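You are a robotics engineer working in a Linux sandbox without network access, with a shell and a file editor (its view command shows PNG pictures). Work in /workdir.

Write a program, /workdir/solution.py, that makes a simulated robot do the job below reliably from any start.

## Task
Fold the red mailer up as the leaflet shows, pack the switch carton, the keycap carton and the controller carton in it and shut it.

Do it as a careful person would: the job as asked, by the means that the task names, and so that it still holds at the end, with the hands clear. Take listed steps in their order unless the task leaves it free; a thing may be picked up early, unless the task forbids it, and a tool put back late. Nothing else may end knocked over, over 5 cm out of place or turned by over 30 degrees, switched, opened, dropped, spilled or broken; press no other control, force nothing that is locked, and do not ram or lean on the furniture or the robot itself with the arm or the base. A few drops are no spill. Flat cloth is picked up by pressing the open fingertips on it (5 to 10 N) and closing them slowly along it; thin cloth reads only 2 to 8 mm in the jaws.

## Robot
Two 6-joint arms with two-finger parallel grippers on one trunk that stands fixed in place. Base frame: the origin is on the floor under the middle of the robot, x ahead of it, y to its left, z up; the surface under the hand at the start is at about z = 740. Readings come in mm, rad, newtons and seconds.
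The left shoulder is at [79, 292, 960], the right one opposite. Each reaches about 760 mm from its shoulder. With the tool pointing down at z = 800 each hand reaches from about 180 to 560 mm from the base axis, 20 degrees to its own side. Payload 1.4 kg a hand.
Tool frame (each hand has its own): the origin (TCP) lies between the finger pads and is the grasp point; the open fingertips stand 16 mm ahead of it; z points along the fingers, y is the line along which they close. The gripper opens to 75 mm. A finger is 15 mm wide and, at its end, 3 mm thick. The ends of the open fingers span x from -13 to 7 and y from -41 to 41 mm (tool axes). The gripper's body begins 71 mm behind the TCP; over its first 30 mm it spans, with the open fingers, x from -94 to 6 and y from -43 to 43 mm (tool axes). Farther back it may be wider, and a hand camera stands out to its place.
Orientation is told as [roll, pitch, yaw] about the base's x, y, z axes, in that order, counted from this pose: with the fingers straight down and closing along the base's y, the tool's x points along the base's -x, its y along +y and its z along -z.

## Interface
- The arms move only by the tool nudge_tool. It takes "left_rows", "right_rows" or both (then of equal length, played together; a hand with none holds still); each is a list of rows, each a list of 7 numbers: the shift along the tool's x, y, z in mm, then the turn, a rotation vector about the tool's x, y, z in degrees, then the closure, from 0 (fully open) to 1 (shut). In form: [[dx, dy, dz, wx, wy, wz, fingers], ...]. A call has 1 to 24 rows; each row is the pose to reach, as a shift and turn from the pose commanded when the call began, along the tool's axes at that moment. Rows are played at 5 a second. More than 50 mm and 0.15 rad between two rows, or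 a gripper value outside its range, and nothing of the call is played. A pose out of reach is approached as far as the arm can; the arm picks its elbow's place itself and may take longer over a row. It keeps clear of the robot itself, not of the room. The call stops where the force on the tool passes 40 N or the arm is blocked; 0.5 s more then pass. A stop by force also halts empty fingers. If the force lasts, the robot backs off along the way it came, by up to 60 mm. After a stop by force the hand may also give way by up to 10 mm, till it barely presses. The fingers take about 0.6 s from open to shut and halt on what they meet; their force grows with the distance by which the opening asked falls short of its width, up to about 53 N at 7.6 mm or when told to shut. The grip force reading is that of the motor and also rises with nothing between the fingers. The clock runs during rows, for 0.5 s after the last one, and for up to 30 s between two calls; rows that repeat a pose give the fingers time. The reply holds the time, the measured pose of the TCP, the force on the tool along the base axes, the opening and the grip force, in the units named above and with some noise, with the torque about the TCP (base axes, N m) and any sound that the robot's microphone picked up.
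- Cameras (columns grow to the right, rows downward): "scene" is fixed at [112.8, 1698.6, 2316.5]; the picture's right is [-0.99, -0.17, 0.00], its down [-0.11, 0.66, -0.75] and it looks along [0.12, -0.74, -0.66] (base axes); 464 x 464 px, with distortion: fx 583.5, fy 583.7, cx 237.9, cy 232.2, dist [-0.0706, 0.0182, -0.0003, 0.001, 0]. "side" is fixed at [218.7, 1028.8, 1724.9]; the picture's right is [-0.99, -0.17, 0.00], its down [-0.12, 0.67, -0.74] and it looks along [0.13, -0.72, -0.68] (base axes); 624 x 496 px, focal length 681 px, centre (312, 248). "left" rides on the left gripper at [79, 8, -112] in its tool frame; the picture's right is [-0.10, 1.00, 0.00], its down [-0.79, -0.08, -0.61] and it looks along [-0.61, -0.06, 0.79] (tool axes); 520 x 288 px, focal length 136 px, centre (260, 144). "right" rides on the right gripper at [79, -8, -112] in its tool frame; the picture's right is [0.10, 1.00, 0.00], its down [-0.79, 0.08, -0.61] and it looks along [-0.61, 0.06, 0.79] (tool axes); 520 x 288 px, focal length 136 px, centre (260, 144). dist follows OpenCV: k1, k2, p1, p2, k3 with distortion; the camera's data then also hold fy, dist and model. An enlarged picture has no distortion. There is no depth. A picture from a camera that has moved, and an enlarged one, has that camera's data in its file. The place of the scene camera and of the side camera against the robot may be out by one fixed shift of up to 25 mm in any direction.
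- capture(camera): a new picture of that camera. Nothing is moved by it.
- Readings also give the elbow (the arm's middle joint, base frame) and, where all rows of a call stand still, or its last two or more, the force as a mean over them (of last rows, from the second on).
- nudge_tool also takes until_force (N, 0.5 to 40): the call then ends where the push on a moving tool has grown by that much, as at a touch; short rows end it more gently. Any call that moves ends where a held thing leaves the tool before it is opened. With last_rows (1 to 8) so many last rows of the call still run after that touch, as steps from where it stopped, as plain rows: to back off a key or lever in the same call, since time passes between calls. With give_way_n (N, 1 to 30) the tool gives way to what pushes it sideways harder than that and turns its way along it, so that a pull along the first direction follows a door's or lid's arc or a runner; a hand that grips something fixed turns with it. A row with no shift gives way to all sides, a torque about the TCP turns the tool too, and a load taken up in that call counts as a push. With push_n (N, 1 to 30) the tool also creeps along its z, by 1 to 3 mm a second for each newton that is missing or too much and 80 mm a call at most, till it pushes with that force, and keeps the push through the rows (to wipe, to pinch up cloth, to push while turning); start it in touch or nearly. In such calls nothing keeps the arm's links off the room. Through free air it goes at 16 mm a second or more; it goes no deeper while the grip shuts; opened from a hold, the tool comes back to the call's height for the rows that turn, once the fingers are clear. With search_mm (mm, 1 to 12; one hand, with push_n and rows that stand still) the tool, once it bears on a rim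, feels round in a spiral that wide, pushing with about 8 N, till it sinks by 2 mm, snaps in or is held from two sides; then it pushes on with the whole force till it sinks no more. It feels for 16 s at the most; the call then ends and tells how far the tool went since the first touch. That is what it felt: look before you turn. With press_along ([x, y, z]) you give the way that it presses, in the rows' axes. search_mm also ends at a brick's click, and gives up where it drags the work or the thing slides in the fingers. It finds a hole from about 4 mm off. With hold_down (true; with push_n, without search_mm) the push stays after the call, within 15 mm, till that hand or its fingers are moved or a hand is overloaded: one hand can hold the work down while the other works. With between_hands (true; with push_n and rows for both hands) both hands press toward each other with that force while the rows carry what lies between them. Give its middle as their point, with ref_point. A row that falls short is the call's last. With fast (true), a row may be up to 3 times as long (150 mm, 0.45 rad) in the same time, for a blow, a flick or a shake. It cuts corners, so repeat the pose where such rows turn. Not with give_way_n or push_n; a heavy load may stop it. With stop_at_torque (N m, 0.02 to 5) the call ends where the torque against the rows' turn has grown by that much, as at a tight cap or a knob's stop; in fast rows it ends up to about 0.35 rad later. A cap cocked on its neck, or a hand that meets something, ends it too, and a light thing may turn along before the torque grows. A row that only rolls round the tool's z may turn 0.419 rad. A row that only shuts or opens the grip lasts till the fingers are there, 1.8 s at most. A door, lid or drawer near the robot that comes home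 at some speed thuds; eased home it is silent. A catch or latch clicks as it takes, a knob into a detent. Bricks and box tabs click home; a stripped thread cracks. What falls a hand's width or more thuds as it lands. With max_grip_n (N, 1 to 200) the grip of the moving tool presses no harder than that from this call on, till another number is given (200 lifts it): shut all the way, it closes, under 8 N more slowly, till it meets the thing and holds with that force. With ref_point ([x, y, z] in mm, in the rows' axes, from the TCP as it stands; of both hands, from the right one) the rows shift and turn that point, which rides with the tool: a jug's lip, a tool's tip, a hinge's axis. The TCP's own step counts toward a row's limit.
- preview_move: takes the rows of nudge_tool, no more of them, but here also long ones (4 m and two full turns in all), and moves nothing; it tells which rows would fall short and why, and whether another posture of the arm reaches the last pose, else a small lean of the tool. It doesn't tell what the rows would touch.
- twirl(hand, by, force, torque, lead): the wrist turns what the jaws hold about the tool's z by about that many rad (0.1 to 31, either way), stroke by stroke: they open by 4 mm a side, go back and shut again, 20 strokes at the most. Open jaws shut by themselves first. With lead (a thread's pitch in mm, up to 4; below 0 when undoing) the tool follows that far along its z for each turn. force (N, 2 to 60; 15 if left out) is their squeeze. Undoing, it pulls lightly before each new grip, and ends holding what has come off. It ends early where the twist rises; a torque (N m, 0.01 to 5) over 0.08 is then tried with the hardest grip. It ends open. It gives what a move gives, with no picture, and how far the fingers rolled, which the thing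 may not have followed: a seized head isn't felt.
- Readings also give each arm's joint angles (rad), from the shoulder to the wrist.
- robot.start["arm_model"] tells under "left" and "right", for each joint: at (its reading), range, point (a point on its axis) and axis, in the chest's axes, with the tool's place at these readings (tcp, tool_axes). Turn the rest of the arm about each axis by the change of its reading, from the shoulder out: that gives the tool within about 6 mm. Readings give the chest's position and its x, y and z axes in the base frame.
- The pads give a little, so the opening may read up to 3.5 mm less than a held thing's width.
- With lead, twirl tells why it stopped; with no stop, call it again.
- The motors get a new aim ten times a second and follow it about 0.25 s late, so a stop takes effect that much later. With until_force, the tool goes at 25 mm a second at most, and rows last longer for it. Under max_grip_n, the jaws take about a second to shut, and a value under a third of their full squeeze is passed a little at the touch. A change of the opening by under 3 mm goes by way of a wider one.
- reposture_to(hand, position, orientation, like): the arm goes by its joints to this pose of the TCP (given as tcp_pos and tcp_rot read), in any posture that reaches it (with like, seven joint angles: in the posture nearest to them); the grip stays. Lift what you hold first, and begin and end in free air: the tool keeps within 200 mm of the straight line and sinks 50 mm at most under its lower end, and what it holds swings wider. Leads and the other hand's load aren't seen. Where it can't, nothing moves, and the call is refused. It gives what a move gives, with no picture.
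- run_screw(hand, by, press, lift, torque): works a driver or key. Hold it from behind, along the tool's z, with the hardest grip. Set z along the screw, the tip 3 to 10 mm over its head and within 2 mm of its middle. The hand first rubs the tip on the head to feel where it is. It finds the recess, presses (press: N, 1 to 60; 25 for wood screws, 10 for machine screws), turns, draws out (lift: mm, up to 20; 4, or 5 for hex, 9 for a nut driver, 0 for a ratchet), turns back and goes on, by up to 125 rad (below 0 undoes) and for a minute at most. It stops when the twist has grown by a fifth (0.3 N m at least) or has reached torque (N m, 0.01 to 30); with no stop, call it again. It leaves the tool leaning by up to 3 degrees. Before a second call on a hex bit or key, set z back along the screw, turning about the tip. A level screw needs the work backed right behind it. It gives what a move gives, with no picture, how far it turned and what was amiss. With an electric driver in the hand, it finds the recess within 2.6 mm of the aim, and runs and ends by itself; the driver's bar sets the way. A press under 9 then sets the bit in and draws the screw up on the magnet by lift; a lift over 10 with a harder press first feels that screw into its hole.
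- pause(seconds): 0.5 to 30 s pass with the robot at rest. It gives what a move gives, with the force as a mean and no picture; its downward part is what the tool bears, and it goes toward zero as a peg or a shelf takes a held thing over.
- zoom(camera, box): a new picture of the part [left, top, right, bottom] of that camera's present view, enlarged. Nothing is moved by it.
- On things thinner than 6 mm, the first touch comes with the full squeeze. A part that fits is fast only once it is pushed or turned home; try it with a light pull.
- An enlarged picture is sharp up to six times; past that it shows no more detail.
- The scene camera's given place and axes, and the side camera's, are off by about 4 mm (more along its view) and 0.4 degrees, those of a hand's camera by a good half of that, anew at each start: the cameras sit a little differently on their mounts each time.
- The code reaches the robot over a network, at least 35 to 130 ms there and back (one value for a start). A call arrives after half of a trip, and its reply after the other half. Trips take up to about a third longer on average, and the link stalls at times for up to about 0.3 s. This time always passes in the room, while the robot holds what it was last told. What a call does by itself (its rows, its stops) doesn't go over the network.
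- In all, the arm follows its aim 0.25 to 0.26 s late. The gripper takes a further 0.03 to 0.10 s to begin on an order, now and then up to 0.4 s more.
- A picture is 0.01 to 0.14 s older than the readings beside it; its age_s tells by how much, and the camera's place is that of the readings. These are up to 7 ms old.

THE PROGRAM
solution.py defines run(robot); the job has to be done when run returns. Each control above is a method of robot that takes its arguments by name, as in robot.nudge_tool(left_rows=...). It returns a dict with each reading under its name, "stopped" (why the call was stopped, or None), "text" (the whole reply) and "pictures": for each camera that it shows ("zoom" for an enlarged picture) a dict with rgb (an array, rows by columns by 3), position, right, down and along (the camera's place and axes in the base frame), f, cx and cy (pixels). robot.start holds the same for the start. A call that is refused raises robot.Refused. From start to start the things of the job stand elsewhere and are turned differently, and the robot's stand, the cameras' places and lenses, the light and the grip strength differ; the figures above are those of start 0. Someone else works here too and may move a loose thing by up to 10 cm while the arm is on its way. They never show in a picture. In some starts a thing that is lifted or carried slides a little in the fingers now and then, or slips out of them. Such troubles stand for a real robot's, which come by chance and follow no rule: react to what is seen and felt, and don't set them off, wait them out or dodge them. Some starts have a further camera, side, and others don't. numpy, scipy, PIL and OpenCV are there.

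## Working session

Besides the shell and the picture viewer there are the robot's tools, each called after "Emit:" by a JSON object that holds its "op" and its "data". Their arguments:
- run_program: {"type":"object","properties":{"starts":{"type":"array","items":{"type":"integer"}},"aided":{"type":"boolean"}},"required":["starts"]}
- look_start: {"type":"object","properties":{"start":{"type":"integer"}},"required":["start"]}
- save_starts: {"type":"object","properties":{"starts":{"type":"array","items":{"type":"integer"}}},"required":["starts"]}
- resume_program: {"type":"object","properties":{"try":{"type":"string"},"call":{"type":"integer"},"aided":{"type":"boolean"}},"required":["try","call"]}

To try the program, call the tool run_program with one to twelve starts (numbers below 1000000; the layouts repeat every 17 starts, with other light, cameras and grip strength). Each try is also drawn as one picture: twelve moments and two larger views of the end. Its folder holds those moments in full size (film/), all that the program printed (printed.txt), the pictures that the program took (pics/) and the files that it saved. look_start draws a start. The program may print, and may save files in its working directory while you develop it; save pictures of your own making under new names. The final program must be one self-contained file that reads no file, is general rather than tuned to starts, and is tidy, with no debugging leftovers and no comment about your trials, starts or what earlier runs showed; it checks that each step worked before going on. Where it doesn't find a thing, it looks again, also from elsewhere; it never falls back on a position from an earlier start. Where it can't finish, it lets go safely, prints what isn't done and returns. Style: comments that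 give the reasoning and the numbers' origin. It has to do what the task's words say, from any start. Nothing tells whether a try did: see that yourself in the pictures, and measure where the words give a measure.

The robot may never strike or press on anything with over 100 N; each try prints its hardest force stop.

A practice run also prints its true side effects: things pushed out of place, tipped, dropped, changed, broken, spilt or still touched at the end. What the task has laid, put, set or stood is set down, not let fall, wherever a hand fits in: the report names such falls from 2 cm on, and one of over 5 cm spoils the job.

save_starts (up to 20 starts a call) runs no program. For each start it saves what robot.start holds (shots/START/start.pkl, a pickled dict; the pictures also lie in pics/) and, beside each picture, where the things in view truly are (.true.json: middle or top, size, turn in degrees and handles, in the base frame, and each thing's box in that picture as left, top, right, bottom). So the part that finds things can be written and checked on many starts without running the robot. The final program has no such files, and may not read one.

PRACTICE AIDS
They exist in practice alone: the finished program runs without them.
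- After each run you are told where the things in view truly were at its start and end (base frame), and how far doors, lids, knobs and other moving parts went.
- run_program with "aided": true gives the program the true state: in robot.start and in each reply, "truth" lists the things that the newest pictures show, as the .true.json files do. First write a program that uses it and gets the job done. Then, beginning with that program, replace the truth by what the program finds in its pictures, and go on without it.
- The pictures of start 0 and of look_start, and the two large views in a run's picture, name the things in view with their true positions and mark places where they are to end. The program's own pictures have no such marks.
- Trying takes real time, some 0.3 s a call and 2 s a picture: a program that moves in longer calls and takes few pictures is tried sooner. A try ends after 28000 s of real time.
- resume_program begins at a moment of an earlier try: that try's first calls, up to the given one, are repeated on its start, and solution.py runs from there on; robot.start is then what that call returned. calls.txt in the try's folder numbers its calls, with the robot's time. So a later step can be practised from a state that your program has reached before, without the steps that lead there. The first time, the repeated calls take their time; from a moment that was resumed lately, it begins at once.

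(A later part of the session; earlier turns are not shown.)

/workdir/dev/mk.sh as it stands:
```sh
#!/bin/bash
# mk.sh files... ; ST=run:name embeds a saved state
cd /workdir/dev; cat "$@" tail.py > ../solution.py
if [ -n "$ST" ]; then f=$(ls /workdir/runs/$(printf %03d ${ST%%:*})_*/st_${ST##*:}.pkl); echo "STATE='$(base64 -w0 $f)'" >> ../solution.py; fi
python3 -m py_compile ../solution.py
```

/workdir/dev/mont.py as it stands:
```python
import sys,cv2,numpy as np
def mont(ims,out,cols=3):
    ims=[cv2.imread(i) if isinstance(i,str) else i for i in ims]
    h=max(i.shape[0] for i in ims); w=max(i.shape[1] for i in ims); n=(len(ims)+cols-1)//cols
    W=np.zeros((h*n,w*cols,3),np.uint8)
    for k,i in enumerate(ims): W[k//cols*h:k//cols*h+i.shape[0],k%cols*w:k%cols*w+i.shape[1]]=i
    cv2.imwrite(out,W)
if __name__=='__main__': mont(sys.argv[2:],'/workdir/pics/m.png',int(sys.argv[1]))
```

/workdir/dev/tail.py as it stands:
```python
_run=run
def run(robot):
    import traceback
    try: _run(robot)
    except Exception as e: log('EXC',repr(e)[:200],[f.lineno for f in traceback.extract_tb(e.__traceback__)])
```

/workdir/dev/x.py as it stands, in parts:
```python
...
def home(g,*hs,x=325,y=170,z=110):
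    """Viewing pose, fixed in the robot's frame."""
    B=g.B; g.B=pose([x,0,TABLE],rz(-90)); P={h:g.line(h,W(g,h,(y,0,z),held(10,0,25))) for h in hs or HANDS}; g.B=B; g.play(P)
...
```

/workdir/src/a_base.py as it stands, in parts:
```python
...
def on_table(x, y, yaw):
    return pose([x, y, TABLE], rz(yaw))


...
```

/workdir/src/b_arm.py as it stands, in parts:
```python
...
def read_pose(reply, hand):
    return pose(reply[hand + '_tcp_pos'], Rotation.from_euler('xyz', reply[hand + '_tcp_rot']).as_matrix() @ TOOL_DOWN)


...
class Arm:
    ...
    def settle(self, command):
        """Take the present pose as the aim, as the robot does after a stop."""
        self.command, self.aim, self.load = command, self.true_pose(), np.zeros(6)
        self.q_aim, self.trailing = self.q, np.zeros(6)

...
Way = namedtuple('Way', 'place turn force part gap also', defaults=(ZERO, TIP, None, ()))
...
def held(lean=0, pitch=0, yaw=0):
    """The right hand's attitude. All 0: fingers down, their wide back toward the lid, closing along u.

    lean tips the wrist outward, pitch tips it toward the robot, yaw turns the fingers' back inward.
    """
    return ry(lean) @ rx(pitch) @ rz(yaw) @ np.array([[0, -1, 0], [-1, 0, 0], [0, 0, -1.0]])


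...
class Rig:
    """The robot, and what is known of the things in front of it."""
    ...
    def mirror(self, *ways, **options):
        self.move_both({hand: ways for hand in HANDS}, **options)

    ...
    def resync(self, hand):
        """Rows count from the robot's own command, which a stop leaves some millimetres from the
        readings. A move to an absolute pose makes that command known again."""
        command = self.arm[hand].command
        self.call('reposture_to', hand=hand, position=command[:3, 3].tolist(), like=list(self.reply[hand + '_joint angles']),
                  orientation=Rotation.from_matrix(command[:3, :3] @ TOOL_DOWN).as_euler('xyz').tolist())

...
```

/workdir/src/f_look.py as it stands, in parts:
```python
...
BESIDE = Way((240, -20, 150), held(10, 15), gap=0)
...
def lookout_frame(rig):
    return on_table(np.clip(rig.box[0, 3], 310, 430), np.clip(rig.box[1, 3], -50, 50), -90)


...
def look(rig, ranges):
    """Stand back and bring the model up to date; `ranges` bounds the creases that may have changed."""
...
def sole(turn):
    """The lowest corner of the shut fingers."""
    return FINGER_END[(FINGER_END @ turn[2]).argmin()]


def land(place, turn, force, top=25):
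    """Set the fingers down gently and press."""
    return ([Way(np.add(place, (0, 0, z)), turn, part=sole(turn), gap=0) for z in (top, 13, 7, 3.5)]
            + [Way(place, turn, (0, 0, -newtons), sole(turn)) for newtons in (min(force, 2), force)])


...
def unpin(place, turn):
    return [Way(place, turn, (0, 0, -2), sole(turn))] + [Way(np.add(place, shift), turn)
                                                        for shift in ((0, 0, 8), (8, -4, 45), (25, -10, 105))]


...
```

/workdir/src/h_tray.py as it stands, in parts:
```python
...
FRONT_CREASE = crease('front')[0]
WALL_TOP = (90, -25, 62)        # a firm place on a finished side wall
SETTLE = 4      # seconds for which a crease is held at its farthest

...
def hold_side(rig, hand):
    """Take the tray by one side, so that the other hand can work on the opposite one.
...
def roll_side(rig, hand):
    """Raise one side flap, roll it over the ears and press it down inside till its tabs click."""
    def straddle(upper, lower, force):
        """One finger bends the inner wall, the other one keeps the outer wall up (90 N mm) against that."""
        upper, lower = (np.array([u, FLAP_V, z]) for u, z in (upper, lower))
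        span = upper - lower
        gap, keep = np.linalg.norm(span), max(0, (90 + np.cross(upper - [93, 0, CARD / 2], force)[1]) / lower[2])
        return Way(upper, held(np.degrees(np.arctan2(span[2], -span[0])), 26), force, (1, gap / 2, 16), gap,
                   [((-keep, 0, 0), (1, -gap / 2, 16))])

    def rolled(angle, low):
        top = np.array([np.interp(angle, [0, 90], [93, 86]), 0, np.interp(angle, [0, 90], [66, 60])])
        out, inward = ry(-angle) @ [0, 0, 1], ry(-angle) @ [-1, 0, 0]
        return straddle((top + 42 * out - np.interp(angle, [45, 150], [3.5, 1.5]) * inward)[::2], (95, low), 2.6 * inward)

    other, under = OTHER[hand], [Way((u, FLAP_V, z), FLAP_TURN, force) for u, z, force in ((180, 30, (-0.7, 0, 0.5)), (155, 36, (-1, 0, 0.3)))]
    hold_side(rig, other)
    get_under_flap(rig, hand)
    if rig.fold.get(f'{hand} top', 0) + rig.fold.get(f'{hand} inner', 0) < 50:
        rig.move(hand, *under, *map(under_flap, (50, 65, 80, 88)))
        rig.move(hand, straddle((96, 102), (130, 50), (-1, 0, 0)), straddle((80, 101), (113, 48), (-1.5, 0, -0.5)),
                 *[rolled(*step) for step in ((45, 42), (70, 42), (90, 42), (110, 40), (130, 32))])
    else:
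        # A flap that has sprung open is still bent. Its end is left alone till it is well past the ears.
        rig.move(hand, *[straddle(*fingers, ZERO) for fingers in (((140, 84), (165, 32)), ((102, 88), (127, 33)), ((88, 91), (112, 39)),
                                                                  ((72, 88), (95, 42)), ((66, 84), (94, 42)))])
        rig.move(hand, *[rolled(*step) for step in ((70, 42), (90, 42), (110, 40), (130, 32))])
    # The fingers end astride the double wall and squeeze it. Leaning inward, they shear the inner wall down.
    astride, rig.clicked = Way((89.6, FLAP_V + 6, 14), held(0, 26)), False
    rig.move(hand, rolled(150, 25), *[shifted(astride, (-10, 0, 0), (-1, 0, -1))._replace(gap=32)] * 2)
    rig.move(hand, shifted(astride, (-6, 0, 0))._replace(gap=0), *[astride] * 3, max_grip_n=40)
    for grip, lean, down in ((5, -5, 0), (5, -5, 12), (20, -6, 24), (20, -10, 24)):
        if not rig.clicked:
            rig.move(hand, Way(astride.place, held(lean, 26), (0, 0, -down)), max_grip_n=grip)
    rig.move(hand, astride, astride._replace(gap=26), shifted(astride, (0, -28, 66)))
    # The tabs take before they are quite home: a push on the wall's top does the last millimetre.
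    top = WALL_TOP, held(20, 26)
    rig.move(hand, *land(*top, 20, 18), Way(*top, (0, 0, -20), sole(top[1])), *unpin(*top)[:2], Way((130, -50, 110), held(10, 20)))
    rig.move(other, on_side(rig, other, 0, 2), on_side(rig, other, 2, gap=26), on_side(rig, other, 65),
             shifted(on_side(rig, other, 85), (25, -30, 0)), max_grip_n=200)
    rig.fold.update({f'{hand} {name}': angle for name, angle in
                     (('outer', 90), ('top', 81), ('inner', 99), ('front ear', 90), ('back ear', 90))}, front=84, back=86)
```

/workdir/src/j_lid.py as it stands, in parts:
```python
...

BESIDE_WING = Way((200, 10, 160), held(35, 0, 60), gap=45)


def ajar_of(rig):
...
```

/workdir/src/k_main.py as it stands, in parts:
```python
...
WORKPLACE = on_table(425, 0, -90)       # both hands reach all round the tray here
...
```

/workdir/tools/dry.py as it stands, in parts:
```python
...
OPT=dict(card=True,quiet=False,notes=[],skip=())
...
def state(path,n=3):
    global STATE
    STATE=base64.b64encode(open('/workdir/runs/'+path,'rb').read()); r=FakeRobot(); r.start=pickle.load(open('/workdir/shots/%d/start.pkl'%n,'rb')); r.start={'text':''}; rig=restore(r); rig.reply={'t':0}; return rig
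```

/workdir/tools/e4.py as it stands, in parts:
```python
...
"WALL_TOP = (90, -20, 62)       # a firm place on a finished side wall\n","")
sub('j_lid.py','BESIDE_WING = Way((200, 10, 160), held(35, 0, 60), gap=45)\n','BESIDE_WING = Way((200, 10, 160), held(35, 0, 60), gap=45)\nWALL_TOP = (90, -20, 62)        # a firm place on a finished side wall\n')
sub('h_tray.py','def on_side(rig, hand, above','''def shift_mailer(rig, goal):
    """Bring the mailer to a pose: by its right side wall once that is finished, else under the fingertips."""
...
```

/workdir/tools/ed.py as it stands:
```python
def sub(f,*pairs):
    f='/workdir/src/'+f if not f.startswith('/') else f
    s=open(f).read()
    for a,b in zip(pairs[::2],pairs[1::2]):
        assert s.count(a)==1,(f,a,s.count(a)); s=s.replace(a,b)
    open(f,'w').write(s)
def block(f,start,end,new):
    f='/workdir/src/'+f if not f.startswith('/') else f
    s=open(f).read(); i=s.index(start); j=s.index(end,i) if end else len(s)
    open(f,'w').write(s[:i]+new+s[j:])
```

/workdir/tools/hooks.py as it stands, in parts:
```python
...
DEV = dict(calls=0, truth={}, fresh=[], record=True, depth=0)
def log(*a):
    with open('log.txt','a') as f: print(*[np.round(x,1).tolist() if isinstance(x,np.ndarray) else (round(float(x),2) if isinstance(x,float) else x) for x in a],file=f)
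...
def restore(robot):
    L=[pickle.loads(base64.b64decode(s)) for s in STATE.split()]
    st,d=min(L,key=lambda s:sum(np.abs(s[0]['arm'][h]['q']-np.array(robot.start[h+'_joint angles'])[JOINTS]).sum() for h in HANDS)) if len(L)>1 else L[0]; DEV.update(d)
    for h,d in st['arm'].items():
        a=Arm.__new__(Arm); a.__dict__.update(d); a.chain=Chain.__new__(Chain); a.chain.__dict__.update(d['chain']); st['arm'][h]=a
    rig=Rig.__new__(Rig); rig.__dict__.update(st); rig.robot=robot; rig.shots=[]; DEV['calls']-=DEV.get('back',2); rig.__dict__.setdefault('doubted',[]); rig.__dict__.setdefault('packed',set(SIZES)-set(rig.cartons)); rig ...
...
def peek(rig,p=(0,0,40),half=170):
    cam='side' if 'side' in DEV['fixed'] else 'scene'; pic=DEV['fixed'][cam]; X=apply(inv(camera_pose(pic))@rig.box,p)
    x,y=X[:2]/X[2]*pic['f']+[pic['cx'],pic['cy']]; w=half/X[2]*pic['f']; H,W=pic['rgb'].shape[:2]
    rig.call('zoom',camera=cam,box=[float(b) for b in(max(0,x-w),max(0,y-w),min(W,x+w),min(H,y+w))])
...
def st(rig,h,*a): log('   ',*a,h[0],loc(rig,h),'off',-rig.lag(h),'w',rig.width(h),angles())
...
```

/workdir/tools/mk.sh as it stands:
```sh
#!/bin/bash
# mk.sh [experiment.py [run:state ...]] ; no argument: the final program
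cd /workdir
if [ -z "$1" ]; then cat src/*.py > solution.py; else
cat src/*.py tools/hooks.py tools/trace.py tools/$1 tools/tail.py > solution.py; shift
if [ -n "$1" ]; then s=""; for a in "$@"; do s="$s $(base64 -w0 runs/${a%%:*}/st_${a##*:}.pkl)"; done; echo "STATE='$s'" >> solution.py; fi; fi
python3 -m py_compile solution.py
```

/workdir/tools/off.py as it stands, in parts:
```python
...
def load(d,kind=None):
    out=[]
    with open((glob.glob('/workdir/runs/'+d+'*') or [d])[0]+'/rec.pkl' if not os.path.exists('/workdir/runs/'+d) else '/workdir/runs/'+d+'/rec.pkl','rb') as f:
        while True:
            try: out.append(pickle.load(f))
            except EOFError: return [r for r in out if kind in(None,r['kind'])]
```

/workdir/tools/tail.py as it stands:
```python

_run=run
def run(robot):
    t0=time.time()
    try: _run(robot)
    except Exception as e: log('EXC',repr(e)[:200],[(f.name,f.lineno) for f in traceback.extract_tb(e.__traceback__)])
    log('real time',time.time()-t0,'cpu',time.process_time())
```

Emit:
{"op": "resume_program", "data": {"try": "087_start31", "call": 178, "aided": true}}

```text
start 31: the program ran to its end; ended at 658 s after 156 calls; force stops 0; side effects: none; picture: runs/090_start31/film.png
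truly, at the start (base frame, mm): red mailer middle [320.0, -44.0, 741.0], turned -111.0 degrees; switch carton middle [536.0, 284.0, 749.0], turned 168.0 degrees; red mailer inside top [324.0, -45.0, 743.0], turned -111.0 degrees; keycap carton middle [541.0, -280.0, 748.0], turned -1.0 degrees; controller carton middle [357.0, -327.0, 748.0], turned -106.0 degrees; red mailer right lid wing middle [432.0, -198.0, 741.0], turned to 0.0 degrees (shut 90.0, open 0.0); red mailer right back ear middle [353.0, -177.0, 741.0], turned to 0.0 degrees (shut 90.0, open 0.0); red mailer right wall top middle [264.0, -188.0, 741.0], turned to -0.0 degrees (shut 90.0, open 0.0); red mailer right inner wall middle [253.0, -217.0, 741.0], turned to -0.0 degrees (shut 90.0, open 0.0); red mailer right outer wall middle [276.0, -158.0, 741.0], turned to -0.0 degrees (shut 90.0, open 0.0); red mailer lid middle [469.0, -102.0, 741.0], turned to -0.0 degrees (shut 90.0, open 0.0); red mailer left front ear middle [288.0, 90.0, 741.0], turned to -0.0 degrees (shut 90.0, open 0.0); red mailer back wall middle [396.0, -73.0, 741.0], turned to -0.0 degrees (shut 90.0, open 0.0); red mailer front wall middle [246.0, -15.0, 741.0], turned to 0.0 degrees (shut 90.0, open 0.0); red mailer left outer wall middle [365.0, 70.0, 741.0], turned to -0.0 degrees (shut 90.0, open 0.0); red mailer tuck flap middle [539.0, -129.0, 741.0], turned to -0.0 degrees (shut 90.0, open 0.0)
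truly, at the end (base frame, mm): red mailer middle [438.0, 1.0, 741.0], turned -87.0 degrees; switch carton middle [479.0, 377.0, 749.0], turned 180.0 degrees; red mailer inside top [442.0, 1.0, 743.0], turned -87.0 degrees; keycap carton middle [479.0, -372.0, 748.0], turned 0.0 degrees; controller carton middle [369.0, -372.0, 748.0], turned -180.0 degrees; red mailer right wall top middle [444.0, -131.0, 789.0], turned to 28.5 degrees (shut 90.0, open 0.0); red mailer right inner wall middle [443.0, -108.0, 808.0], turned to 68.7 degrees (shut 90.0, open 0.0); red mailer left inner wall middle [429.0, 187.0, 741.0], turned to 0.1 degrees (shut 90.0, open 0.0); red mailer left lid wing middle [515.0, 108.0, 845.0], turned to 0.0 degrees (shut 90.0, open 0.0); red mailer left wall top middle [430.0, 156.0, 742.0], turned to -0.2 degrees (shut 90.0, open 0.0); red mailer right outer wall middle [443.0, -111.0, 764.0], turned to 49.0 degrees (shut 90.0, open 0.0); red mailer right lid wing middle [526.0, -98.0, 845.0], turned to -1.3 degrees (shut 90.0, open 0.0); red mailer right front ear middle [410.0, -91.0, 772.0], turned to 88.6 degrees (shut 90.0, open 0.0); red mailer left front ear middle [401.0, 91.0, 772.0], turned to 86.9 degrees (shut 90.0, open 0.0); red mailer left outer wall middle [432.0, 124.0, 742.0], turned to 0.0 degrees (shut 90.0, open 0.0); red mailer left back ear middle [471.0, 96.0, 774.0], turned to 80.9 degrees (shut 90.0, open 0.0)
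truly, parts that move: red mailer right lid wing turns from 90 (shut) to 0 (open) degrees: 0 at the start, -1.4 to 6.3 on the way, -1.3 at the end; red mailer right back ear turns from 90 (shut) to 0 (open) degrees: 0 at the start, 0 to 112.9 on the way, 81.2 at the end; red mailer right wall top turns from 90 (shut) to 0 (open) degrees: -0 at the start, -1.3 to 90.9 on the way, 28.5 at the end; red mailer right inner wall turns from 90 (shut) to 0 (open) degrees: -0 at the start, -0 to 124.9 on the way, 68.7 at the end; red mailer right outer wall turns from 90 (shut) to 0 (open) degrees: -0 at the start, -0 to 91.1 on the way, 49 at the end; red mailer lid turns from 90 (shut) to 0 (open) degrees: -0 at the start, -1.3 to 1.1 on the way, -1.3 at the end; red mailer left front ear turns from 90 (shut) to 0 (open) degrees: -0 at the start, -0 to 90.5 on the way, 86.9 at the end; red mailer back wall turns from 90 (shut) to 0 (open) degrees: -0 at the start, -0 to 90.1 on the way, 89.8 at the end
While trying to roll the right side wall: stopped in row 1 (right hand): the held thing left the tool; the commanded pose is now the measured one
```

```bash
cd /workdir; cat > tools/rl.sh <<'E'
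sed 's/ | .*//; s/ b\(ack\)\?=[0-9]*//; s/ [lr]w=[-0-9]*//g; s/ lid=[-0-9]*//; s/ tuck=[-0-9]*//; s/\.[0-9]//g; s/ [lr][bf]e=\(8[0-9]\|9[01]\)//g; s/ front=8[2-5]//; s/, / /g' /workdir/runs/$1*/log.txt | cut -c1-130
E
bash tools/rl.sh 090
```

```text
    177 l [96 10 2] off [2 -6 -3] w 29 front=78
    179 r [92 60 119] off [0 -2 -1] w 0
    180 l [95 10 2] off [1 -6 -3] w 2
    181 r [175 36 149] off [1 1 -0] w 0
    182 r [244 -9 13] off [-0 -1 -1] w 0 lo=7
    182 l [96 13 6] off [1 -3 0] w 2 lo=7
    183 r [194 -8 8] off [-0 -0 -0] w 0 lo=7
    184 r [190 -9 17] off [0 -1 -2] w 0 lo=1 ri=6 ro=11 rt=7
    184 l [94 9 2] off [0 -7 -3] w 2 lo=1 ri=6 ro=11 rt=7
    185 r [100 -8 42] off [2 -0 -2] w 0 ri=1 ro=73 rt=3
    186 r [65 -8 35] off [-8 0 2] w 42 ri=38 ro=90 rt=90
    187 r [71 -1 18] off [-8 0 4] w 31 ri=62 ro=90 rt=91
    188 r [83 -0 18] off [-6 1 4] w 8 ri=110 ro=90 rt=70
    189 r [90 -30 79] off [0 -0 -0] w 25 ri=109 ro=90 rt=70
    190 r [130 -49 111] off [0 0 1] w 0 ri=61 rt=50
    191 l [119 -13 91] off [0 -0 0] w 26 ri=61 ro=44 rt=50
roll_side right c191 t394 
look  c198 t402 [011] @434 6 -91 err -4 -2 -0
    199 l [96 9 1] off [2 -7 -4] w 30 ri=61 rt=50
    201 r [91 63 121] off [-0 -1 0] w 0 ri=61 rt=50
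    202 l [95 10 2] off [1 -6 -3] w 2 ri=61 rt=50
    203 r [174 33 149] off [0 -1 -0] w 0 ri=61 rt=50
    204 r [243 -9 14] off [-1 -1 -0] w 0 lo=7 ro=44 rt=50
    204 l [94 14 6] off [0 -2 0] w 2 lo=7 ro=44 rt=50
    205 r [193 -8 8] off [-1 -0 -0] w 0 lo=7 ro=44 rt=50
    206 r [189 -8 19] off [-0 -0 -0] w 0 ri=61 ro=44 rt=50
    206 l [93 10 2] off [-0 -6 -3] w 2 ri=61 ro=44 rt=50
    207 r [79 -10 62] off [-1 -2 -0] w 50 ri=61 ro=90 rt=50
    208 r [69 -14 43] off [-4 -6 9] w 45 front=89 rbe=96 rfe=126 ri=108 ro=91 rt=9
    209 r [71 -10 41] off [-8 -8 27] w 44 front=89 rbe=113 rfe=120 ri=118 ro=91 rt=2
    210 r [74 -9 42] off [-15 -7 28] w 37 front=89 rbe=107 rfe=112 ri=125 ro=91 rt=-1
  !! call 211 stopped in row 1 (right hand): the held thing left the tool; the commanded pose is now the measured one ['stopped in
    211 r [85 -4 13] off [-0 -0 -0] w 20 ri=112 ro=90 rt=57
XX roll_side right call 211 Trouble('stopped in row 1 (right hand): the held thing left the tool; the commanded pose is now the me
withdraw  c219 t455 
look  c226 t463 [022] @438 0 -90 err -3 -1 -0
    227 l [96 9 1] off [2 -7 -4] w 30 ri=69 rt=29
    229 r [92 63 120] off [0 -1 -0] w 0 ri=69 rt=29
    230 l [94 10 2] off [0 -6 -3] w 2 ri=69 rt=29
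    231 r [175 33 149] off [1 -1 -0] w 0 ri=69 rt=29
    232 r [244 -9 13] off [-0 -1 -1] w 0 lo=7 ro=50 rt=29
    232 l [94 14 6] off [-0 -2 0] w 2 lo=7 ro=50 rt=29
    233 r [194 -9 8] off [-0 -1 -0] w 0 lo=7 ro=50 rt=29
    234 r [188 -10 18] off [-1 -2 -1] w 0 lo=1 ri=69 ro=50 rt=29
    234 l [91 10 2] off [-2 -6 -3] w 2 lo=1 ri=69 ro=50 rt=29
    235 r [81 -9 63] off [1 -1 0] w 51 ri=69 ro=90 rt=28
    236 r [73 -15 40] off [-0 -7 7] w 42 front=86 rfe=110 ri=119 ro=90 rt=4
    237 r [77 -6 13] off [-1 -4 -0] w 35 ri=103 ro=88 rt=50
    238 r [92 -4 11] off [2 -2 -2] w 8 ri=120 ro=90 rt=60
    239 r [91 -29 80] off [1 0 0] w 25 ri=72 ro=58 rt=30
    240 r [131 -49 110] off [1 0 0] w 0 ri=69 rt=29
    241 l [119 -13 90] off [0 -0 -0] w 26 ri=69 ro=49 rt=29
roll_side right c241 t515 
look  c248 t522 [023] @443 0 -88 err -4 0 0
shift_mailer  c251 t533 
look  c254 t535 [026] @438 1 -86 err -2 -0 0
shift_mailer  c257 t543 
look  c260 t544 [025] @443 -2 -87 err -2 -1 0
shift_mailer  c263 t552 
look  c266 t554 [025] @438 0 -86 err -2 -1 0
shift_mailer  c269 t562 
look  c272 t564 [024] @443 -1 -87 err -2 -1 0
shift_mailer  c275 t571 
look  c278 t573 [024] @438 0 -86 err -2 -1 -0
shift_mailer  c281 t581 
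look  c284 t583 [024] @437 -0 -86 err -2 -1 0
shift_mailer  c287 t590 
look  c290 t592 [035] @441 1 -87 err -2 -1 -0
shift_mailer  c293 t600 
look  c296 t601 [025] @436 1 -86 err -2 -1 0
shift_mailer  c299 t609 
look  c302 t611 [034] @443 -1 -88 err -2 -1 0
shift_mailer  c305 t619 
look  c308 t620 [034] @436 0 -86 err -3 -1 -0
shift_mailer  c311 t628 
look  c314 t630 [033] @440 -0 -88 err -3 -0 0
shift_mailer  c317 t638 
look  c320 t639 [024] @435 0 -86 err -3 -2 -0
shift_mailer  c323 t647 
look  c326 t648 [034] @443 -1 -89 err -2 -0 0
shift_mailer  c329 t656 
look  c332 t658 [035] @435 1 -87 err -3 -0 0
EXC Trouble('could not bring the mailer to its place') [('run' 1773) ('run' 1768) ('go_on' 1753) ('carry_out' 1746) ('carry_out' 1
real time 5114 cpu 298
```

```bash
cd /workdir; head -3 runs/090_start31/calls.txt; sed -n '/^20[3-9] /p;/^19[0-9] /p' runs/090_start31/calls.txt | tr '\n' ';'; ls runs/090_start31 runs/090_start31/film; python3 -c "
import pickle;print(pickle.load(open('runs/087_start31/st_9.pkl','rb'))[1]['fixed'].keys())"
```

```text
1 0.1 s capture
2 0.3 s capture
3 3.4 s nudge_tool
190 384.6 s nudge_tool;191 386.7 s nudge_tool;192 391.4 s nudge_tool;193 394.3 s nudge_tool;194 395.9 s nudge_tool;195 396.0 s capture;196 396.1 s capture;197 398.9 s nudge_tool;198 398.9 s capture;199 399.0 s capture;203 417.4 s nudge_tool;204 419.6 s nudge_tool;205 423.3 s nudge_tool;206 428.1 s nudge_tool;207 429.1 s nudge_tool;208 430.6 s nudge_tool;209 434.0 s nudge_tool;runs/090_start31:
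calls.txt
film
film.png
log.txt
pics
printed.txt
rec.pkl
solution.py

runs/090_start31/film:
00_344s.png
01_363s.png
02_383s.png
03_429s.png
04_452s.png
05_478s.png
06_504s.png
07_532s.png
08_560s.png
09_624s.png
10_658s.png
11_658s.png
dict_keys(['scene', 'side'])
```

```bash
cd /workdir; cat > tools/x7.py <<'E'
_move=Rig.move
def move(s,h,*ways,**o):
    if DEV.get('slow') and h=='right':
        for w in ways:
            _move(s,h,w,**o); peek(s,(75,0,45),75); st(s,h,DEV['calls']); DEV['slow']-=1
            if not DEV['slow']: raise SystemError('until')
    else: _move(s,h,*ways,**o)
Rig.move=move
_get=get_under_flap
def get_under_flap(rig,h): _get(rig,h); DEV['slow']=10
def rejoin(robot):
    rig=restore(robot)
    for h,a in rig.arm.items(): a.settle(read_pose(robot.start,h)); a.gap=0; rig.resync(h)
    return rig
def run(robot):
    rig=rejoin(robot); rig.box=on_table(434,6,-91); rig.fold.update({'right outer':45,'right top':50,'right inner':60,'front':84,'back':80})
    roll_side(rig,'right')
E
tools/mk.sh x7.py 087_start31:9
```

```text
(no output)
```

Emit:
{"op": "resume_program", "data": {"try": "090_start31", "call": 200, "aided": true}}

```text
start 31: the program ran to its end; ended at 441 s after 23 calls; force stops 0; side effects: spares box is still touched; spares box left front ear is still touched; spares box left back ear is still touched; spares box right side is still touched; spares box right inner is still touched; picture: runs/091_start31/film.png
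truly, at the start (base frame, mm): red mailer middle [320.0, -44.0, 741.0], turned -111.0 degrees; switch carton middle [536.0, 284.0, 749.0], turned 168.0 degrees; red mailer inside top [324.0, -45.0, 743.0], turned -111.0 degrees; keycap carton middle [541.0, -280.0, 748.0], turned -1.0 degrees; controller carton middle [357.0, -327.0, 748.0], turned -106.0 degrees; red mailer right lid wing middle [432.0, -198.0, 741.0], turned to 0.0 degrees (shut 90.0, open 0.0); red mailer right back ear middle [353.0, -177.0, 741.0], turned to 0.0 degrees (shut 90.0, open 0.0); red mailer right wall top middle [264.0, -188.0, 741.0], turned to -0.0 degrees (shut 90.0, open 0.0); red mailer right inner wall middle [253.0, -217.0, 741.0], turned to -0.0 degrees (shut 90.0, open 0.0); red mailer right outer wall middle [276.0, -158.0, 741.0], turned to -0.0 degrees (shut 90.0, open 0.0); red mailer lid middle [469.0, -102.0, 741.0], turned to -0.0 degrees (shut 90.0, open 0.0); red mailer left front ear middle [288.0, 90.0, 741.0], turned to -0.0 degrees (shut 90.0, open 0.0); red mailer back wall middle [396.0, -73.0, 741.0], turned to -0.0 degrees (shut 90.0, open 0.0); red mailer front wall middle [246.0, -15.0, 741.0], turned to 0.0 degrees (shut 90.0, open 0.0); red mailer left outer wall middle [365.0, 70.0, 741.0], turned to -0.0 degrees (shut 90.0, open 0.0); red mailer tuck flap middle [539.0, -129.0, 741.0], turned to -0.0 degrees (shut 90.0, open 0.0)
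truly, at the end (base frame, mm): red mailer middle [445.0, 6.0, 743.0], turned -90.0 degrees; switch carton middle [479.0, 377.0, 749.0], turned 180.0 degrees; red mailer inside top [449.0, 6.0, 745.0], turned -90.0 degrees; keycap carton middle [479.0, -372.0, 748.0], turned 0.0 degrees; controller carton middle [369.0, -372.0, 748.0], turned -180.0 degrees; red mailer right front ear middle [412.0, -85.0, 772.0], turned to 89.1 degrees (shut 90.0, open 0.0); red mailer left back ear middle [473.0, 96.0, 771.0], turned to 88.4 degrees (shut 90.0, open 0.0); red mailer right inner wall middle [444.0, -80.0, 801.0], turned to 85.2 degrees (shut 90.0, open 0.0); red mailer left outer wall middle [444.0, 128.0, 743.0], turned to 0.0 degrees (shut 90.0, open 0.0); red mailer left front ear middle [411.0, 96.0, 772.0], turned to 87.9 degrees (shut 90.0, open 0.0); red mailer right wall top middle [444.0, -109.0, 800.0], turned to 32.1 degrees (shut 90.0, open 0.0); red mailer right outer wall middle [445.0, -99.0, 770.0], turned to 67.8 degrees (shut 90.0, open 0.0); red mailer right back ear middle [474.0, -85.0, 772.0], turned to 87.8 degrees (shut 90.0, open 0.0); red mailer left wall top middle [444.0, 161.0, 743.0], turned to 0.2 degrees (shut 90.0, open 0.0); red mailer front wall middle [390.0, 5.0, 770.0], turned to 83.8 degrees (shut 90.0, open 0.0); red mailer left inner wall middle [444.0, 192.0, 743.0], turned to -0.1 degrees (shut 90.0, open 0.0)
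truly, parts that move: red mailer right lid wing turns from 90 (shut) to 0 (open) degrees: 0 at the start, -1.2 to 6.3 on the way, -1.2 at the end; red mailer right back ear turns from 90 (shut) to 0 (open) degrees: 0 at the start, 0 to 90 on the way, 87.8 at the end; red mailer right wall top turns from 90 (shut) to 0 (open) degrees: -0 at the start, -0.2 to 90.8 on the way, 32.1 at the end; red mailer right inner wall turns from 90 (shut) to 0 (open) degrees: -0 at the start, -0 to 109.2 on the way, 85.2 at the end; red mailer right outer wall turns from 90 (shut) to 0 (open) degrees: -0 at the start, -0 to 90.4 on the way, 67.8 at the end; red mailer lid turns from 90 (shut) to 0 (open) degrees: -0 at the start, -1.2 to 1.1 on the way, -1.2 at the end; red mailer left front ear turns from 90 (shut) to 0 (open) degrees: -0 at the start, -0 to 90.2 on the way, 87.9 at the end; red mailer back wall turns from 90 (shut) to 0 (open) degrees: -0 at the start, -0 to 90.6 on the way, 90.3 at the end
```

```bash
cd /workdir; sed 's/ | .*//; s/\.[0-9]//g' runs/091*/log.txt; ls runs/091*/pics | tail -12; python3 dev/mont.py 4 $(ls runs/091*/pics/*zoom*.png | tail -8)
```

```text
    188 r [144, -14, 61] off [-7, -6, 3] w 58 lbe=88 lfe=87 rbe=86 rfe=87 ri=63 ro=49 rt=48
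    190 r [108, -13, 62] off [-6, -5, 2] w 60 lbe=88 lfe=87 rbe=87 rfe=87 ri=63 rw=-1 ro=54 rt=48
    192 r [96, -13, 64] off [-3, -5, -0] w 56 lbe=88 lfe=87 rbe=88 rfe=87 ri=63 rw=-1 ro=72 rt=48
    194 r [83, -11, 65] off [0, -3, 0] w 50 lbe=88 lfe=87 rbe=90 rfe=90 ri=63 rw=-1 ro=90 rt=48
    196 r [81, -10, 62] off [1, -2, -0] w 50 lbe=88 lfe=87 rbe=90 rfe=90 ri=63 rw=-1 ro=90 rt=48
    198 r [80, -13, 48] off [8, -5, -11] w 58 lbe=88 lfe=87 rbe=88 rfe=89 ri=63 rw=-1 ro=73 rt=48
  !! call 199 stopped in row 3 (right hand): the held thing left the tool; the commanded pose is now the measured one ['stopped in row 3 (right hand): the held thing left the tool; the commanded pose is now the measured one']
XX roll_side right call 199 Trouble('stopped in row 3 (right hand): the held thing left the tool; the commanded pose is now the measured one')
EXC Trouble('stopped in row 3 (right hand): the held thing left the tool; the commanded pose is now the measured one') [('run', 1775), ('run', 1770), ('g', 1694), ('roll_side', 1347), ('move', 1758), ('move', 320), ('move_both', 332), ('play', 357), ('send', 374)]
real time 758 cpu 16
252_zoom.json
252_zoom.png
254_zoom.json
254_zoom.png
256_zoom.json
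256_zoom.png
258_zoom.json
258_zoom.png
260_zoom.json
260_zoom.png
262_zoom.json
262_zoom.png
```

View /workdir/pics/m.png

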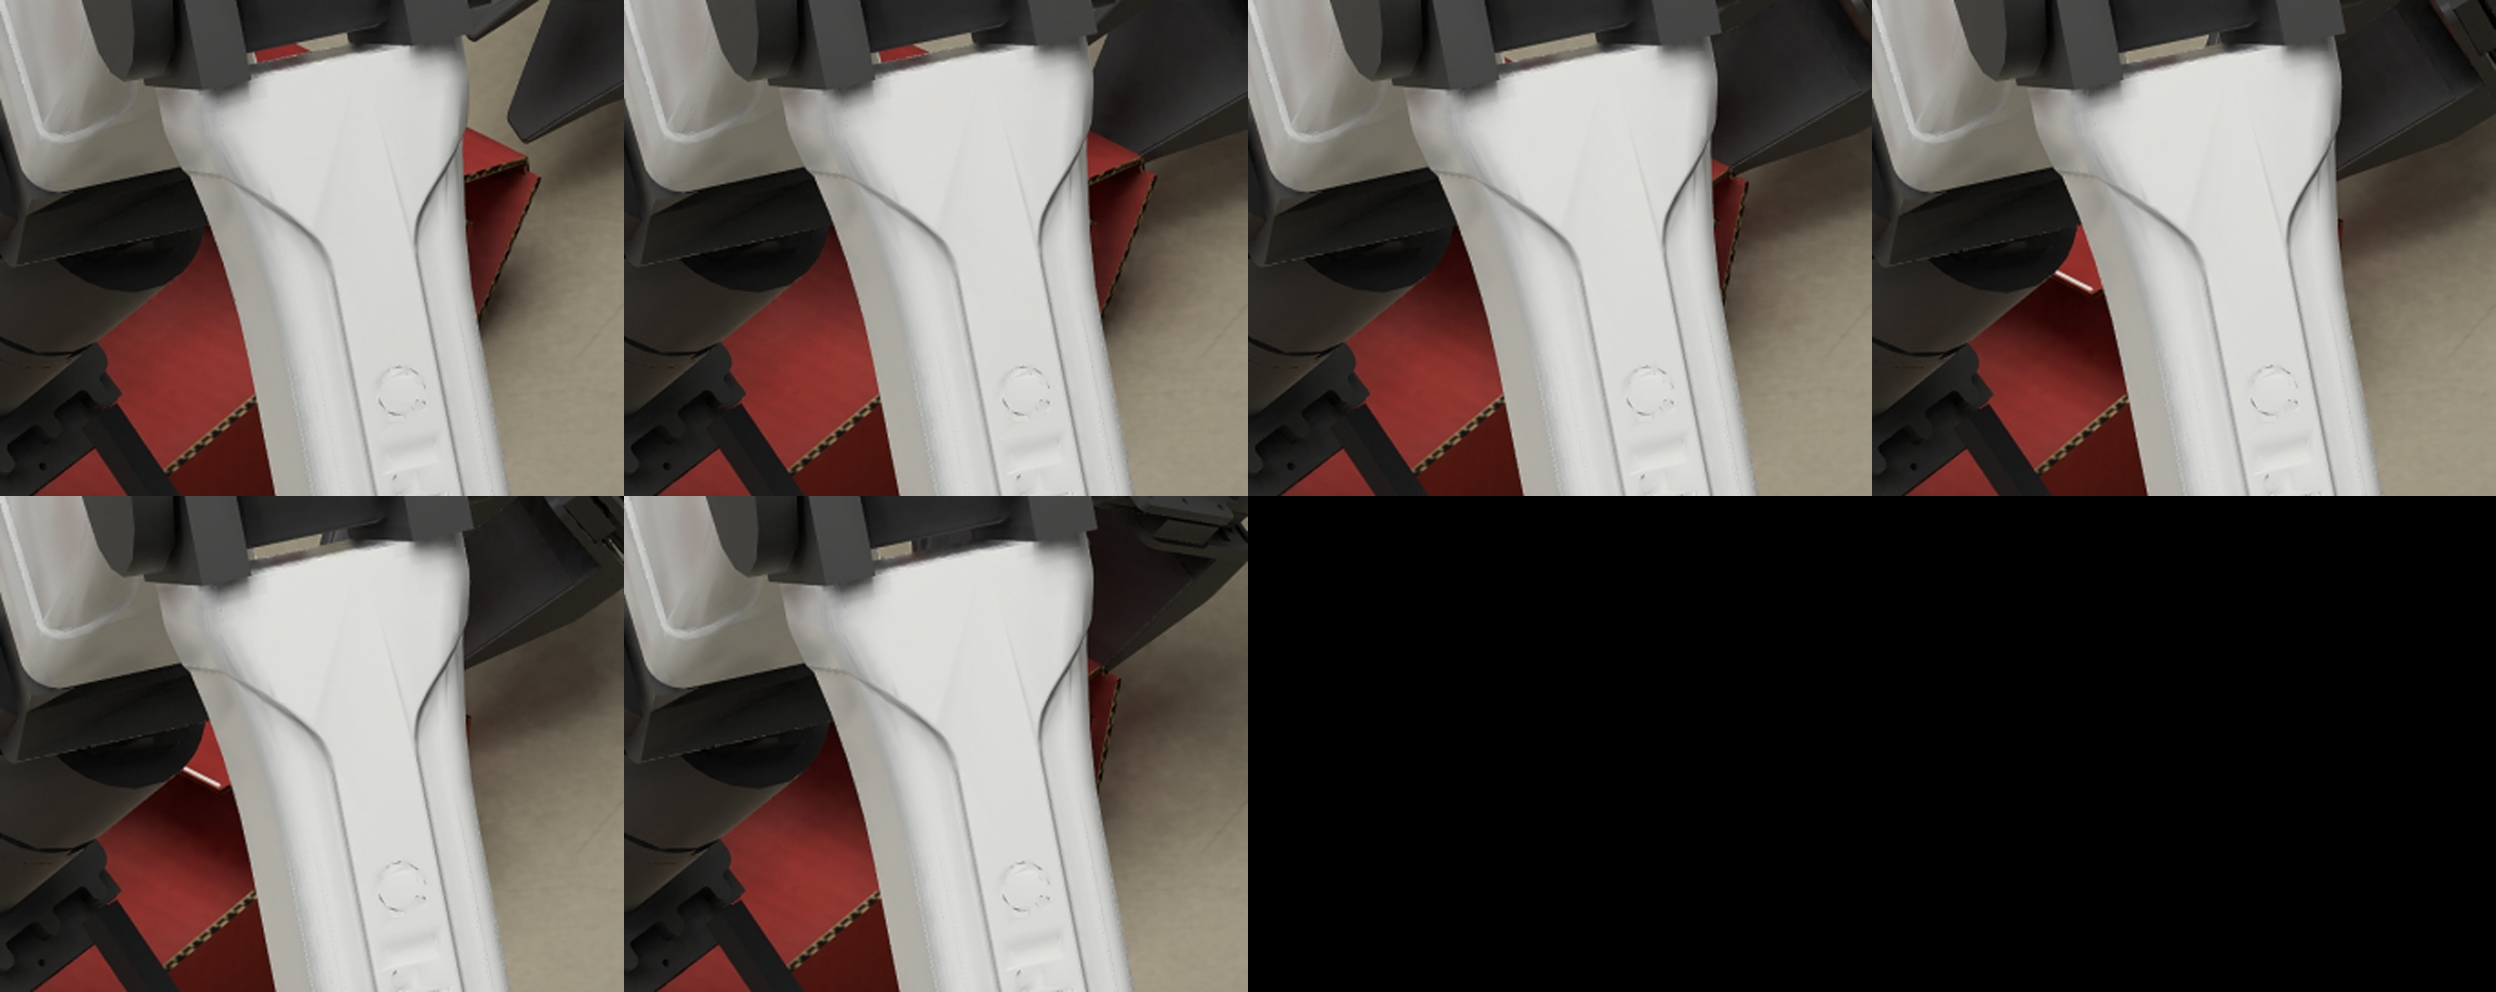

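```bash
cd /workdir/tools; cat > e_tmp.py <<'E'
from ed import *
sub('h_tray.py',"(95, low), 2.6 * inward)","(95, low), newtons * inward)",
"        return straddle((top + 42","        newtons = np.interp(angle, [bent, 45 + 1.4 * bent], [0, 2.6])\n        return straddle((top + 42",
"    if rig.fold.get(f'{hand} top', 0) + rig.fold.get(f'{hand} inner', 0) < 50:","    if bent < 50:",
"    hold_side(rig, other)\n","    bent = max(0, rig.fold.get(f'{hand} top', 0) + rig.fold.get(f'{hand} inner', 0))\n    hold_side(rig, other)\n",
"""(94, 42)))])
        rig.move(hand, *[rolled(*step) for step in ((70, 42), (90, 42), (110, 40), (130, 32))])""",
"""(94, 42)))],
                 *[rolled(*step) for step in ((70, 42), (90, 42), (110, 40), (130, 32))])""")
E
python3 e_tmp.py; cat > x7.py <<'E'
_play=Rig.play
def play(s,paths,**o):
    try: _play(s,paths,**o)
    finally:
        if DEV.get('on'):
            for h in paths: st(s,h,DEV['calls'])
Rig.play=play
_get=get_under_flap
def get_under_flap(rig,h): _get(rig,h); DEV['on']=1
def rejoin(robot):
    rig=restore(robot)
    for h,a in rig.arm.items(): a.settle(read_pose(robot.start,h)); a.gap=0; rig.resync(h)
    return rig
def run(robot):
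    rig=rejoin(robot); rig.box=on_table(434,6,-91); rig.fold.update({'right outer':45,'right top':50,'right inner':55,'front':84,'back':80})
    look(rig,{}); roll_side(rig,'right')
E
cd ..; tools/mk.sh x7.py 087_start31:9
```

```text
(no output)
```

Emit:
{"op": "resume_program", "data": {"try": "090_start31", "call": 200, "aided": true}}

```text
start 31: the program ran to its end; ended at 456 s after 23 calls; force stops 0; side effects: none; picture: runs/092_start31/film.png
truly, at the start (base frame, mm): red mailer middle [320.0, -44.0, 741.0], turned -111.0 degrees; switch carton middle [536.0, 284.0, 749.0], turned 168.0 degrees; red mailer inside top [324.0, -45.0, 743.0], turned -111.0 degrees; keycap carton middle [541.0, -280.0, 748.0], turned -1.0 degrees; controller carton middle [357.0, -327.0, 748.0], turned -106.0 degrees; red mailer right lid wing middle [432.0, -198.0, 741.0], turned to 0.0 degrees (shut 90.0, open 0.0); red mailer right back ear middle [353.0, -177.0, 741.0], turned to 0.0 degrees (shut 90.0, open 0.0); red mailer right wall top middle [264.0, -188.0, 741.0], turned to -0.0 degrees (shut 90.0, open 0.0); red mailer right inner wall middle [253.0, -217.0, 741.0], turned to -0.0 degrees (shut 90.0, open 0.0); red mailer right outer wall middle [276.0, -158.0, 741.0], turned to -0.0 degrees (shut 90.0, open 0.0); red mailer lid middle [469.0, -102.0, 741.0], turned to -0.0 degrees (shut 90.0, open 0.0); red mailer left front ear middle [288.0, 90.0, 741.0], turned to -0.0 degrees (shut 90.0, open 0.0); red mailer back wall middle [396.0, -73.0, 741.0], turned to -0.0 degrees (shut 90.0, open 0.0); red mailer front wall middle [246.0, -15.0, 741.0], turned to 0.0 degrees (shut 90.0, open 0.0); red mailer left outer wall middle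 [365.0, 70.0, 741.0], turned to -0.0 degrees (shut 90.0, open 0.0); red mailer tuck flap middle [539.0, -129.0, 741.0], turned to -0.0 degrees (shut 90.0, open 0.0)
truly, at the end (base frame, mm): red mailer middle [441.0, 7.0, 741.0], turned -89.0 degrees; switch carton middle [479.0, 377.0, 749.0], turned 180.0 degrees; red mailer inside top [445.0, 7.0, 743.0], turned -89.0 degrees; keycap carton middle [479.0, -372.0, 748.0], turned 0.0 degrees; controller carton middle [369.0, -372.0, 748.0], turned -180.0 degrees; red mailer left front ear middle [407.0, 98.0, 772.0], turned to 87.1 degrees (shut 90.0, open 0.0); red mailer left lid wing middle [494.0, 111.0, 850.0], turned to 0.0 degrees (shut 90.0, open 0.0); red mailer left back ear middle [469.0, 101.0, 769.0], turned to 81.1 degrees (shut 90.0, open 0.0); red mailer right wall top middle [443.0, -83.0, 800.0], turned to 80.7 degrees (shut 90.0, open 0.0); red mailer left outer wall middle [439.0, 130.0, 741.0], turned to -0.0 degrees (shut 90.0, open 0.0); red mailer right front ear middle [411.0, -84.0, 772.0], turned to 89.4 degrees (shut 90.0, open 0.0); red mailer left wall top middle [439.0, 162.0, 742.0], turned to 0.2 degrees (shut 90.0, open 0.0); red mailer right outer wall middle [443.0, -86.0, 771.0], turned to 89.6 degrees (shut 90.0, open 0.0); red mailer right lid wing middle [498.0, -95.0, 850.0], turned to -1.1 degrees (shut 90.0, open 0.0); red mailer right inner wall middle [443.0, -79.0, 772.0], turned to 98.5 degrees (shut 90.0, open 0.0); red mailer left inner wall middle [438.0, 193.0, 742.0], turned to -0.1 degrees (shut 90.0, open 0.0)
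truly, parts that move: red mailer right lid wing turns from 90 (shut) to 0 (open) degrees: 0 at the start, -1.2 to 6.1 on the way, -1.1 at the end; red mailer right back ear turns from 90 (shut) to 0 (open) degrees: 0 at the start, 0 to 90 on the way, 89.5 at the end; red mailer right wall top turns from 90 (shut) to 0 (open) degrees: -0 at the start, -0 to 80.7 on the way, 80.7 at the end; red mailer right inner wall turns from 90 (shut) to 0 (open) degrees: -0 at the start, -0 to 109.1 on the way, 98.5 at the end; red mailer right outer wall turns from 90 (shut) to 0 (open) degrees: -0 at the start, -0 to 90.4 on the way, 89.6 at the end; red mailer lid turns from 90 (shut) to 0 (open) degrees: -0 at the start, -1.2 to -0 on the way, -1.2 at the end; red mailer left front ear turns from 90 (shut) to 0 (open) degrees: -0 at the start, -0 to 88.4 on the way, 87.1 at the end; red mailer back wall turns from 90 (shut) to 0 (open) degrees: -0 at the start, -0 to 89.7 on the way, 89.3 at the end
```

```bash
cd /workdir; bash tools/rl.sh 092
```

```text
look  c181 t404 [027] @435 5 -90 err -3 -0 0
    190 r [70 -7 36] off [-2 0 3] w 42 ri=74 ro=90 rt=58
    191 r [77 -2 14] off [-1 -0 0] w 31 ri=87 ro=89 rt=69
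    192 r [89 -2 12] off [0 -0 -1] w 8 ri=109 ro=90 rt=71
    193 r [88 -2 13] off [-0 -0 -0] w 10 lo=1 ri=108 ro=90 rt=73
    194 r [89 -5 9] off [-0 -3 -4] w 10 lo=1 ri=106 ro=90 rt=74
    195 r [90 -8 6] off [0 -6 -7] w 10 lo=1 ri=105 ro=90 rt=75
    196 r [91 -9 5] off [1 -7 -8] w 13 ri=103 ro=90 rt=77
    197 r [90 -31 79] off [0 -1 -0] w 26 ri=103 ro=90 rt=76
  !! call 198 None ['heard: click']
    198 r [131 -49 111] off [1 0 1] w 0 ro=90 rt=81
    199 l [118 -13 91] off [-0 0 0] w 25 ri=98 ro=90 rt=81
roll_side right c199 t456 click
real time 958 cpu 36
```

```bash
cd /workdir/tools; cat > e_tmp.py <<'E'
from ed import *
sub('h_tray.py',"WALL_TOP = (90, -25, 62)        # a firm place on a finished side wall\n","",
"""    # The tabs take before they are quite home: a push on the wall's top does the last millimetre.
    top = WALL_TOP, held(20, 26)
    rig.move(hand, *land(*top, 20, 18), Way(*top, (0, 0, -20), sole(top[1])), *unpin(*top)[:2], Way((130, -50, 110), held(10, 20)))
""","""    # The tabs take before they are quite home. The fingers' flat end, laid across the wall's top, does the rest.
    top = (92.5, -20, 62), held(2, 12, 90)
    rig.move(hand, Way((125, -50, 100), held(10, 20, 30), gap=0), *land(*top, 20), Way(*top, (0, 0, -20), sole(top[1])), *unpin(*top)[:2],
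             Way((140, -40, 110), held(10, 15, 45)))
""")
sub('j_lid.py',"BESIDE_WING = Way((200, 10, 160), held(35, 0, 60), gap=45)\n","BESIDE_WING = Way((200, 10, 160), held(35, 0, 60), gap=45)\nWALL_TOP = (90, -20, 62)        # a firm place on a finished side wall\n")
E
python3 e_tmp.py; cat > t20.py <<'E'
from dry import *
rig=state('087_start31/st_9.pkl'); rig.cartons={}; rig.box=WORKPLACE; Rig.width=lambda s,h:9
OPT['skip']=('fin-r','fin-l','fin-front','fin-base')
for h in ('right','left'):
    roll_side(rig,h); rig.mirror(BESIDE,frame=lookout_frame(rig))
rig.fold.update({'right top':50,'right inner':55,'right outer':50}); roll_side(rig,'right')
E
python3 t20.py | cut -c1-200; sed -n '/^def roll_side/,$p' ../src/h_tray.py
```

```text
   roll_side:264 [1 rows] hands 9@0
   roll_side:268 [38 rows] hands 5@26
   roll_side:264 [1 rows] hands 11@0
   roll_side:268 [38 rows] hands 10@21
   roll_side:260 [3 rows] r.rail-rw 8@1
   roll_side:261 [6 rows] r.rail-rw 7@3
   roll_side:264 [1 rows] hands 4@0
   roll_side:265 [12 rows] hands 10@0, r.rail-rw 7@4
   roll_side:268 [38 rows] hands 1@22, LINKS m5/m5 22@24
def roll_side(rig, hand):
    """Raise one side flap, roll it over the ears and press it down inside till its tabs click."""
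    def straddle(upper, lower, force):
        """One finger bends the inner wall, the other one keeps the outer wall up (90 N mm) against that."""
        upper, lower = (np.array([u, FLAP_V, z]) for u, z in (upper, lower))
        span = upper - lower
        gap, keep = np.linalg.norm(span), max(0, (90 + np.cross(upper - [93, 0, CARD / 2], force)[1]) / lower[2])
        return Way(upper, held(np.degrees(np.arctan2(span[2], -span[0])), 26), force, (1, gap / 2, 16), gap,
                   [((-keep, 0, 0), (1, -gap / 2, 16))])

    def rolled(angle, low):
        top = np.array([np.interp(angle, [0, 90], [93, 86]), 0, np.interp(angle, [0, 90], [66, 60])])
        out, inward = ry(-angle) @ [0, 0, 1], ry(-angle) @ [-1, 0, 0]
        newtons = np.interp(angle, [bent, 45 + 1.4 * bent], [0, 2.6])
        return straddle((top + 42 * out - np.interp(angle, [45, 150], [3.5, 1.5]) * inward)[::2], (95, low), newtons * inward)

    other, under = OTHER[hand], [Way((u, FLAP_V, z), FLAP_TURN, force) for u, z, force in ((180, 30, (-0.7, 0, 0.5)), (155, 36, (-1, 0, 0.3)))]
    bent = max(0, rig.fold.get(f'{hand} top', 0) + rig.fold.get(f'{hand} inner', 0))
    hold_side(rig, other)
    get_under_flap(rig, hand)
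    if bent < 50:
        rig.move(hand, *under, *map(under_flap, (50, 65, 80, 88)))
        rig.move(hand, straddle((96, 102), (130, 50), (-1, 0, 0)), straddle((80, 101), (113, 48), (-1.5, 0, -0.5)),
                 *[rolled(*step) for step in ((45, 42), (70, 42), (90, 42), (110, 40), (130, 32))])
    else:
        # A flap that has sprung open is still bent. Its end is left alone till it is well past the ears.
        rig.move(hand, *[straddle(*fingers, ZERO) for fingers in (((140, 84), (165, 32)), ((102, 88), (127, 33)), ((88, 91), (112, 39)),
                                                                  ((72, 88), (95, 42)), ((66, 84), (94, 42)))],
                 *[rolled(*step) for step in ((70, 42), (90, 42), (110, 40), (130, 32))])
    # The fingers end astride the double wall and squeeze it. Leaning inward, they shear the inner wall down.
    astride, rig.clicked = Way((89.6, FLAP_V + 6, 14), held(0, 26)), False
    rig.move(hand, rolled(150, 25), *[shifted(astride, (-10, 0, 0), (-1, 0, -1))._replace(gap=32)] * 2)
    rig.move(hand, shifted(astride, (-6, 0, 0))._replace(gap=0), *[astride] * 3, max_grip_n=40)
    for grip, lean, down in ((5, -5, 0), (5, -5, 12), (20, -6, 24), (20, -10, 24)):
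        if not rig.clicked:
            rig.move(hand, Way(astride.place, held(lean, 26), (0, 0, -down)), max_grip_n=grip)
    rig.move(hand, astride, astride._replace(gap=26), shifted(astride, (0, -28, 66)))
    # The tabs take before they are quite home. The fingers' flat end, laid across the wall's top, does the rest.
    top = (92.5, -20, 62), held(2, 12, 90)
    rig.move(hand, Way((125, -50, 100), held(10, 20, 30), gap=0), *land(*top, 20), Way(*top, (0, 0, -20), sole(top[1])), *unpin(*top)[:2],
             Way((140, -40, 110), held(10, 15, 45)))
    rig.move(other, on_side(rig, other, 0, 2), on_side(rig, other, 2, gap=26), on_side(rig, other, 65),
             shifted(on_side(rig, other, 85), (25, -30, 0)), max_grip_n=200)
    rig.fold.update({f'{hand} {name}': angle for name, angle in
                     (('outer', 90), ('top', 81), ('inner', 99), ('front ear', 90), ('back ear', 90))}, front=84, back=86)
```

```bash
cd /workdir/tools; sed -i 's/top = (92.5, -20, 62), held(2, 12, 90)/top = (92, -15, 62), held(4, 0, 90)/' ../src/h_tray.py; python3 t20.py | cut -c1-200
```

```text
   roll_side:264 [1 rows] hands 9@0
   roll_side:264 [1 rows] hands 11@0
   roll_side:260 [3 rows] r.rail-rw 8@1
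   roll_side:261 [6 rows] r.rail-rw 7@3
   roll_side:264 [1 rows] hands 4@0
   roll_side:265 [12 rows] hands 10@0, r.rail-rw 7@4
```

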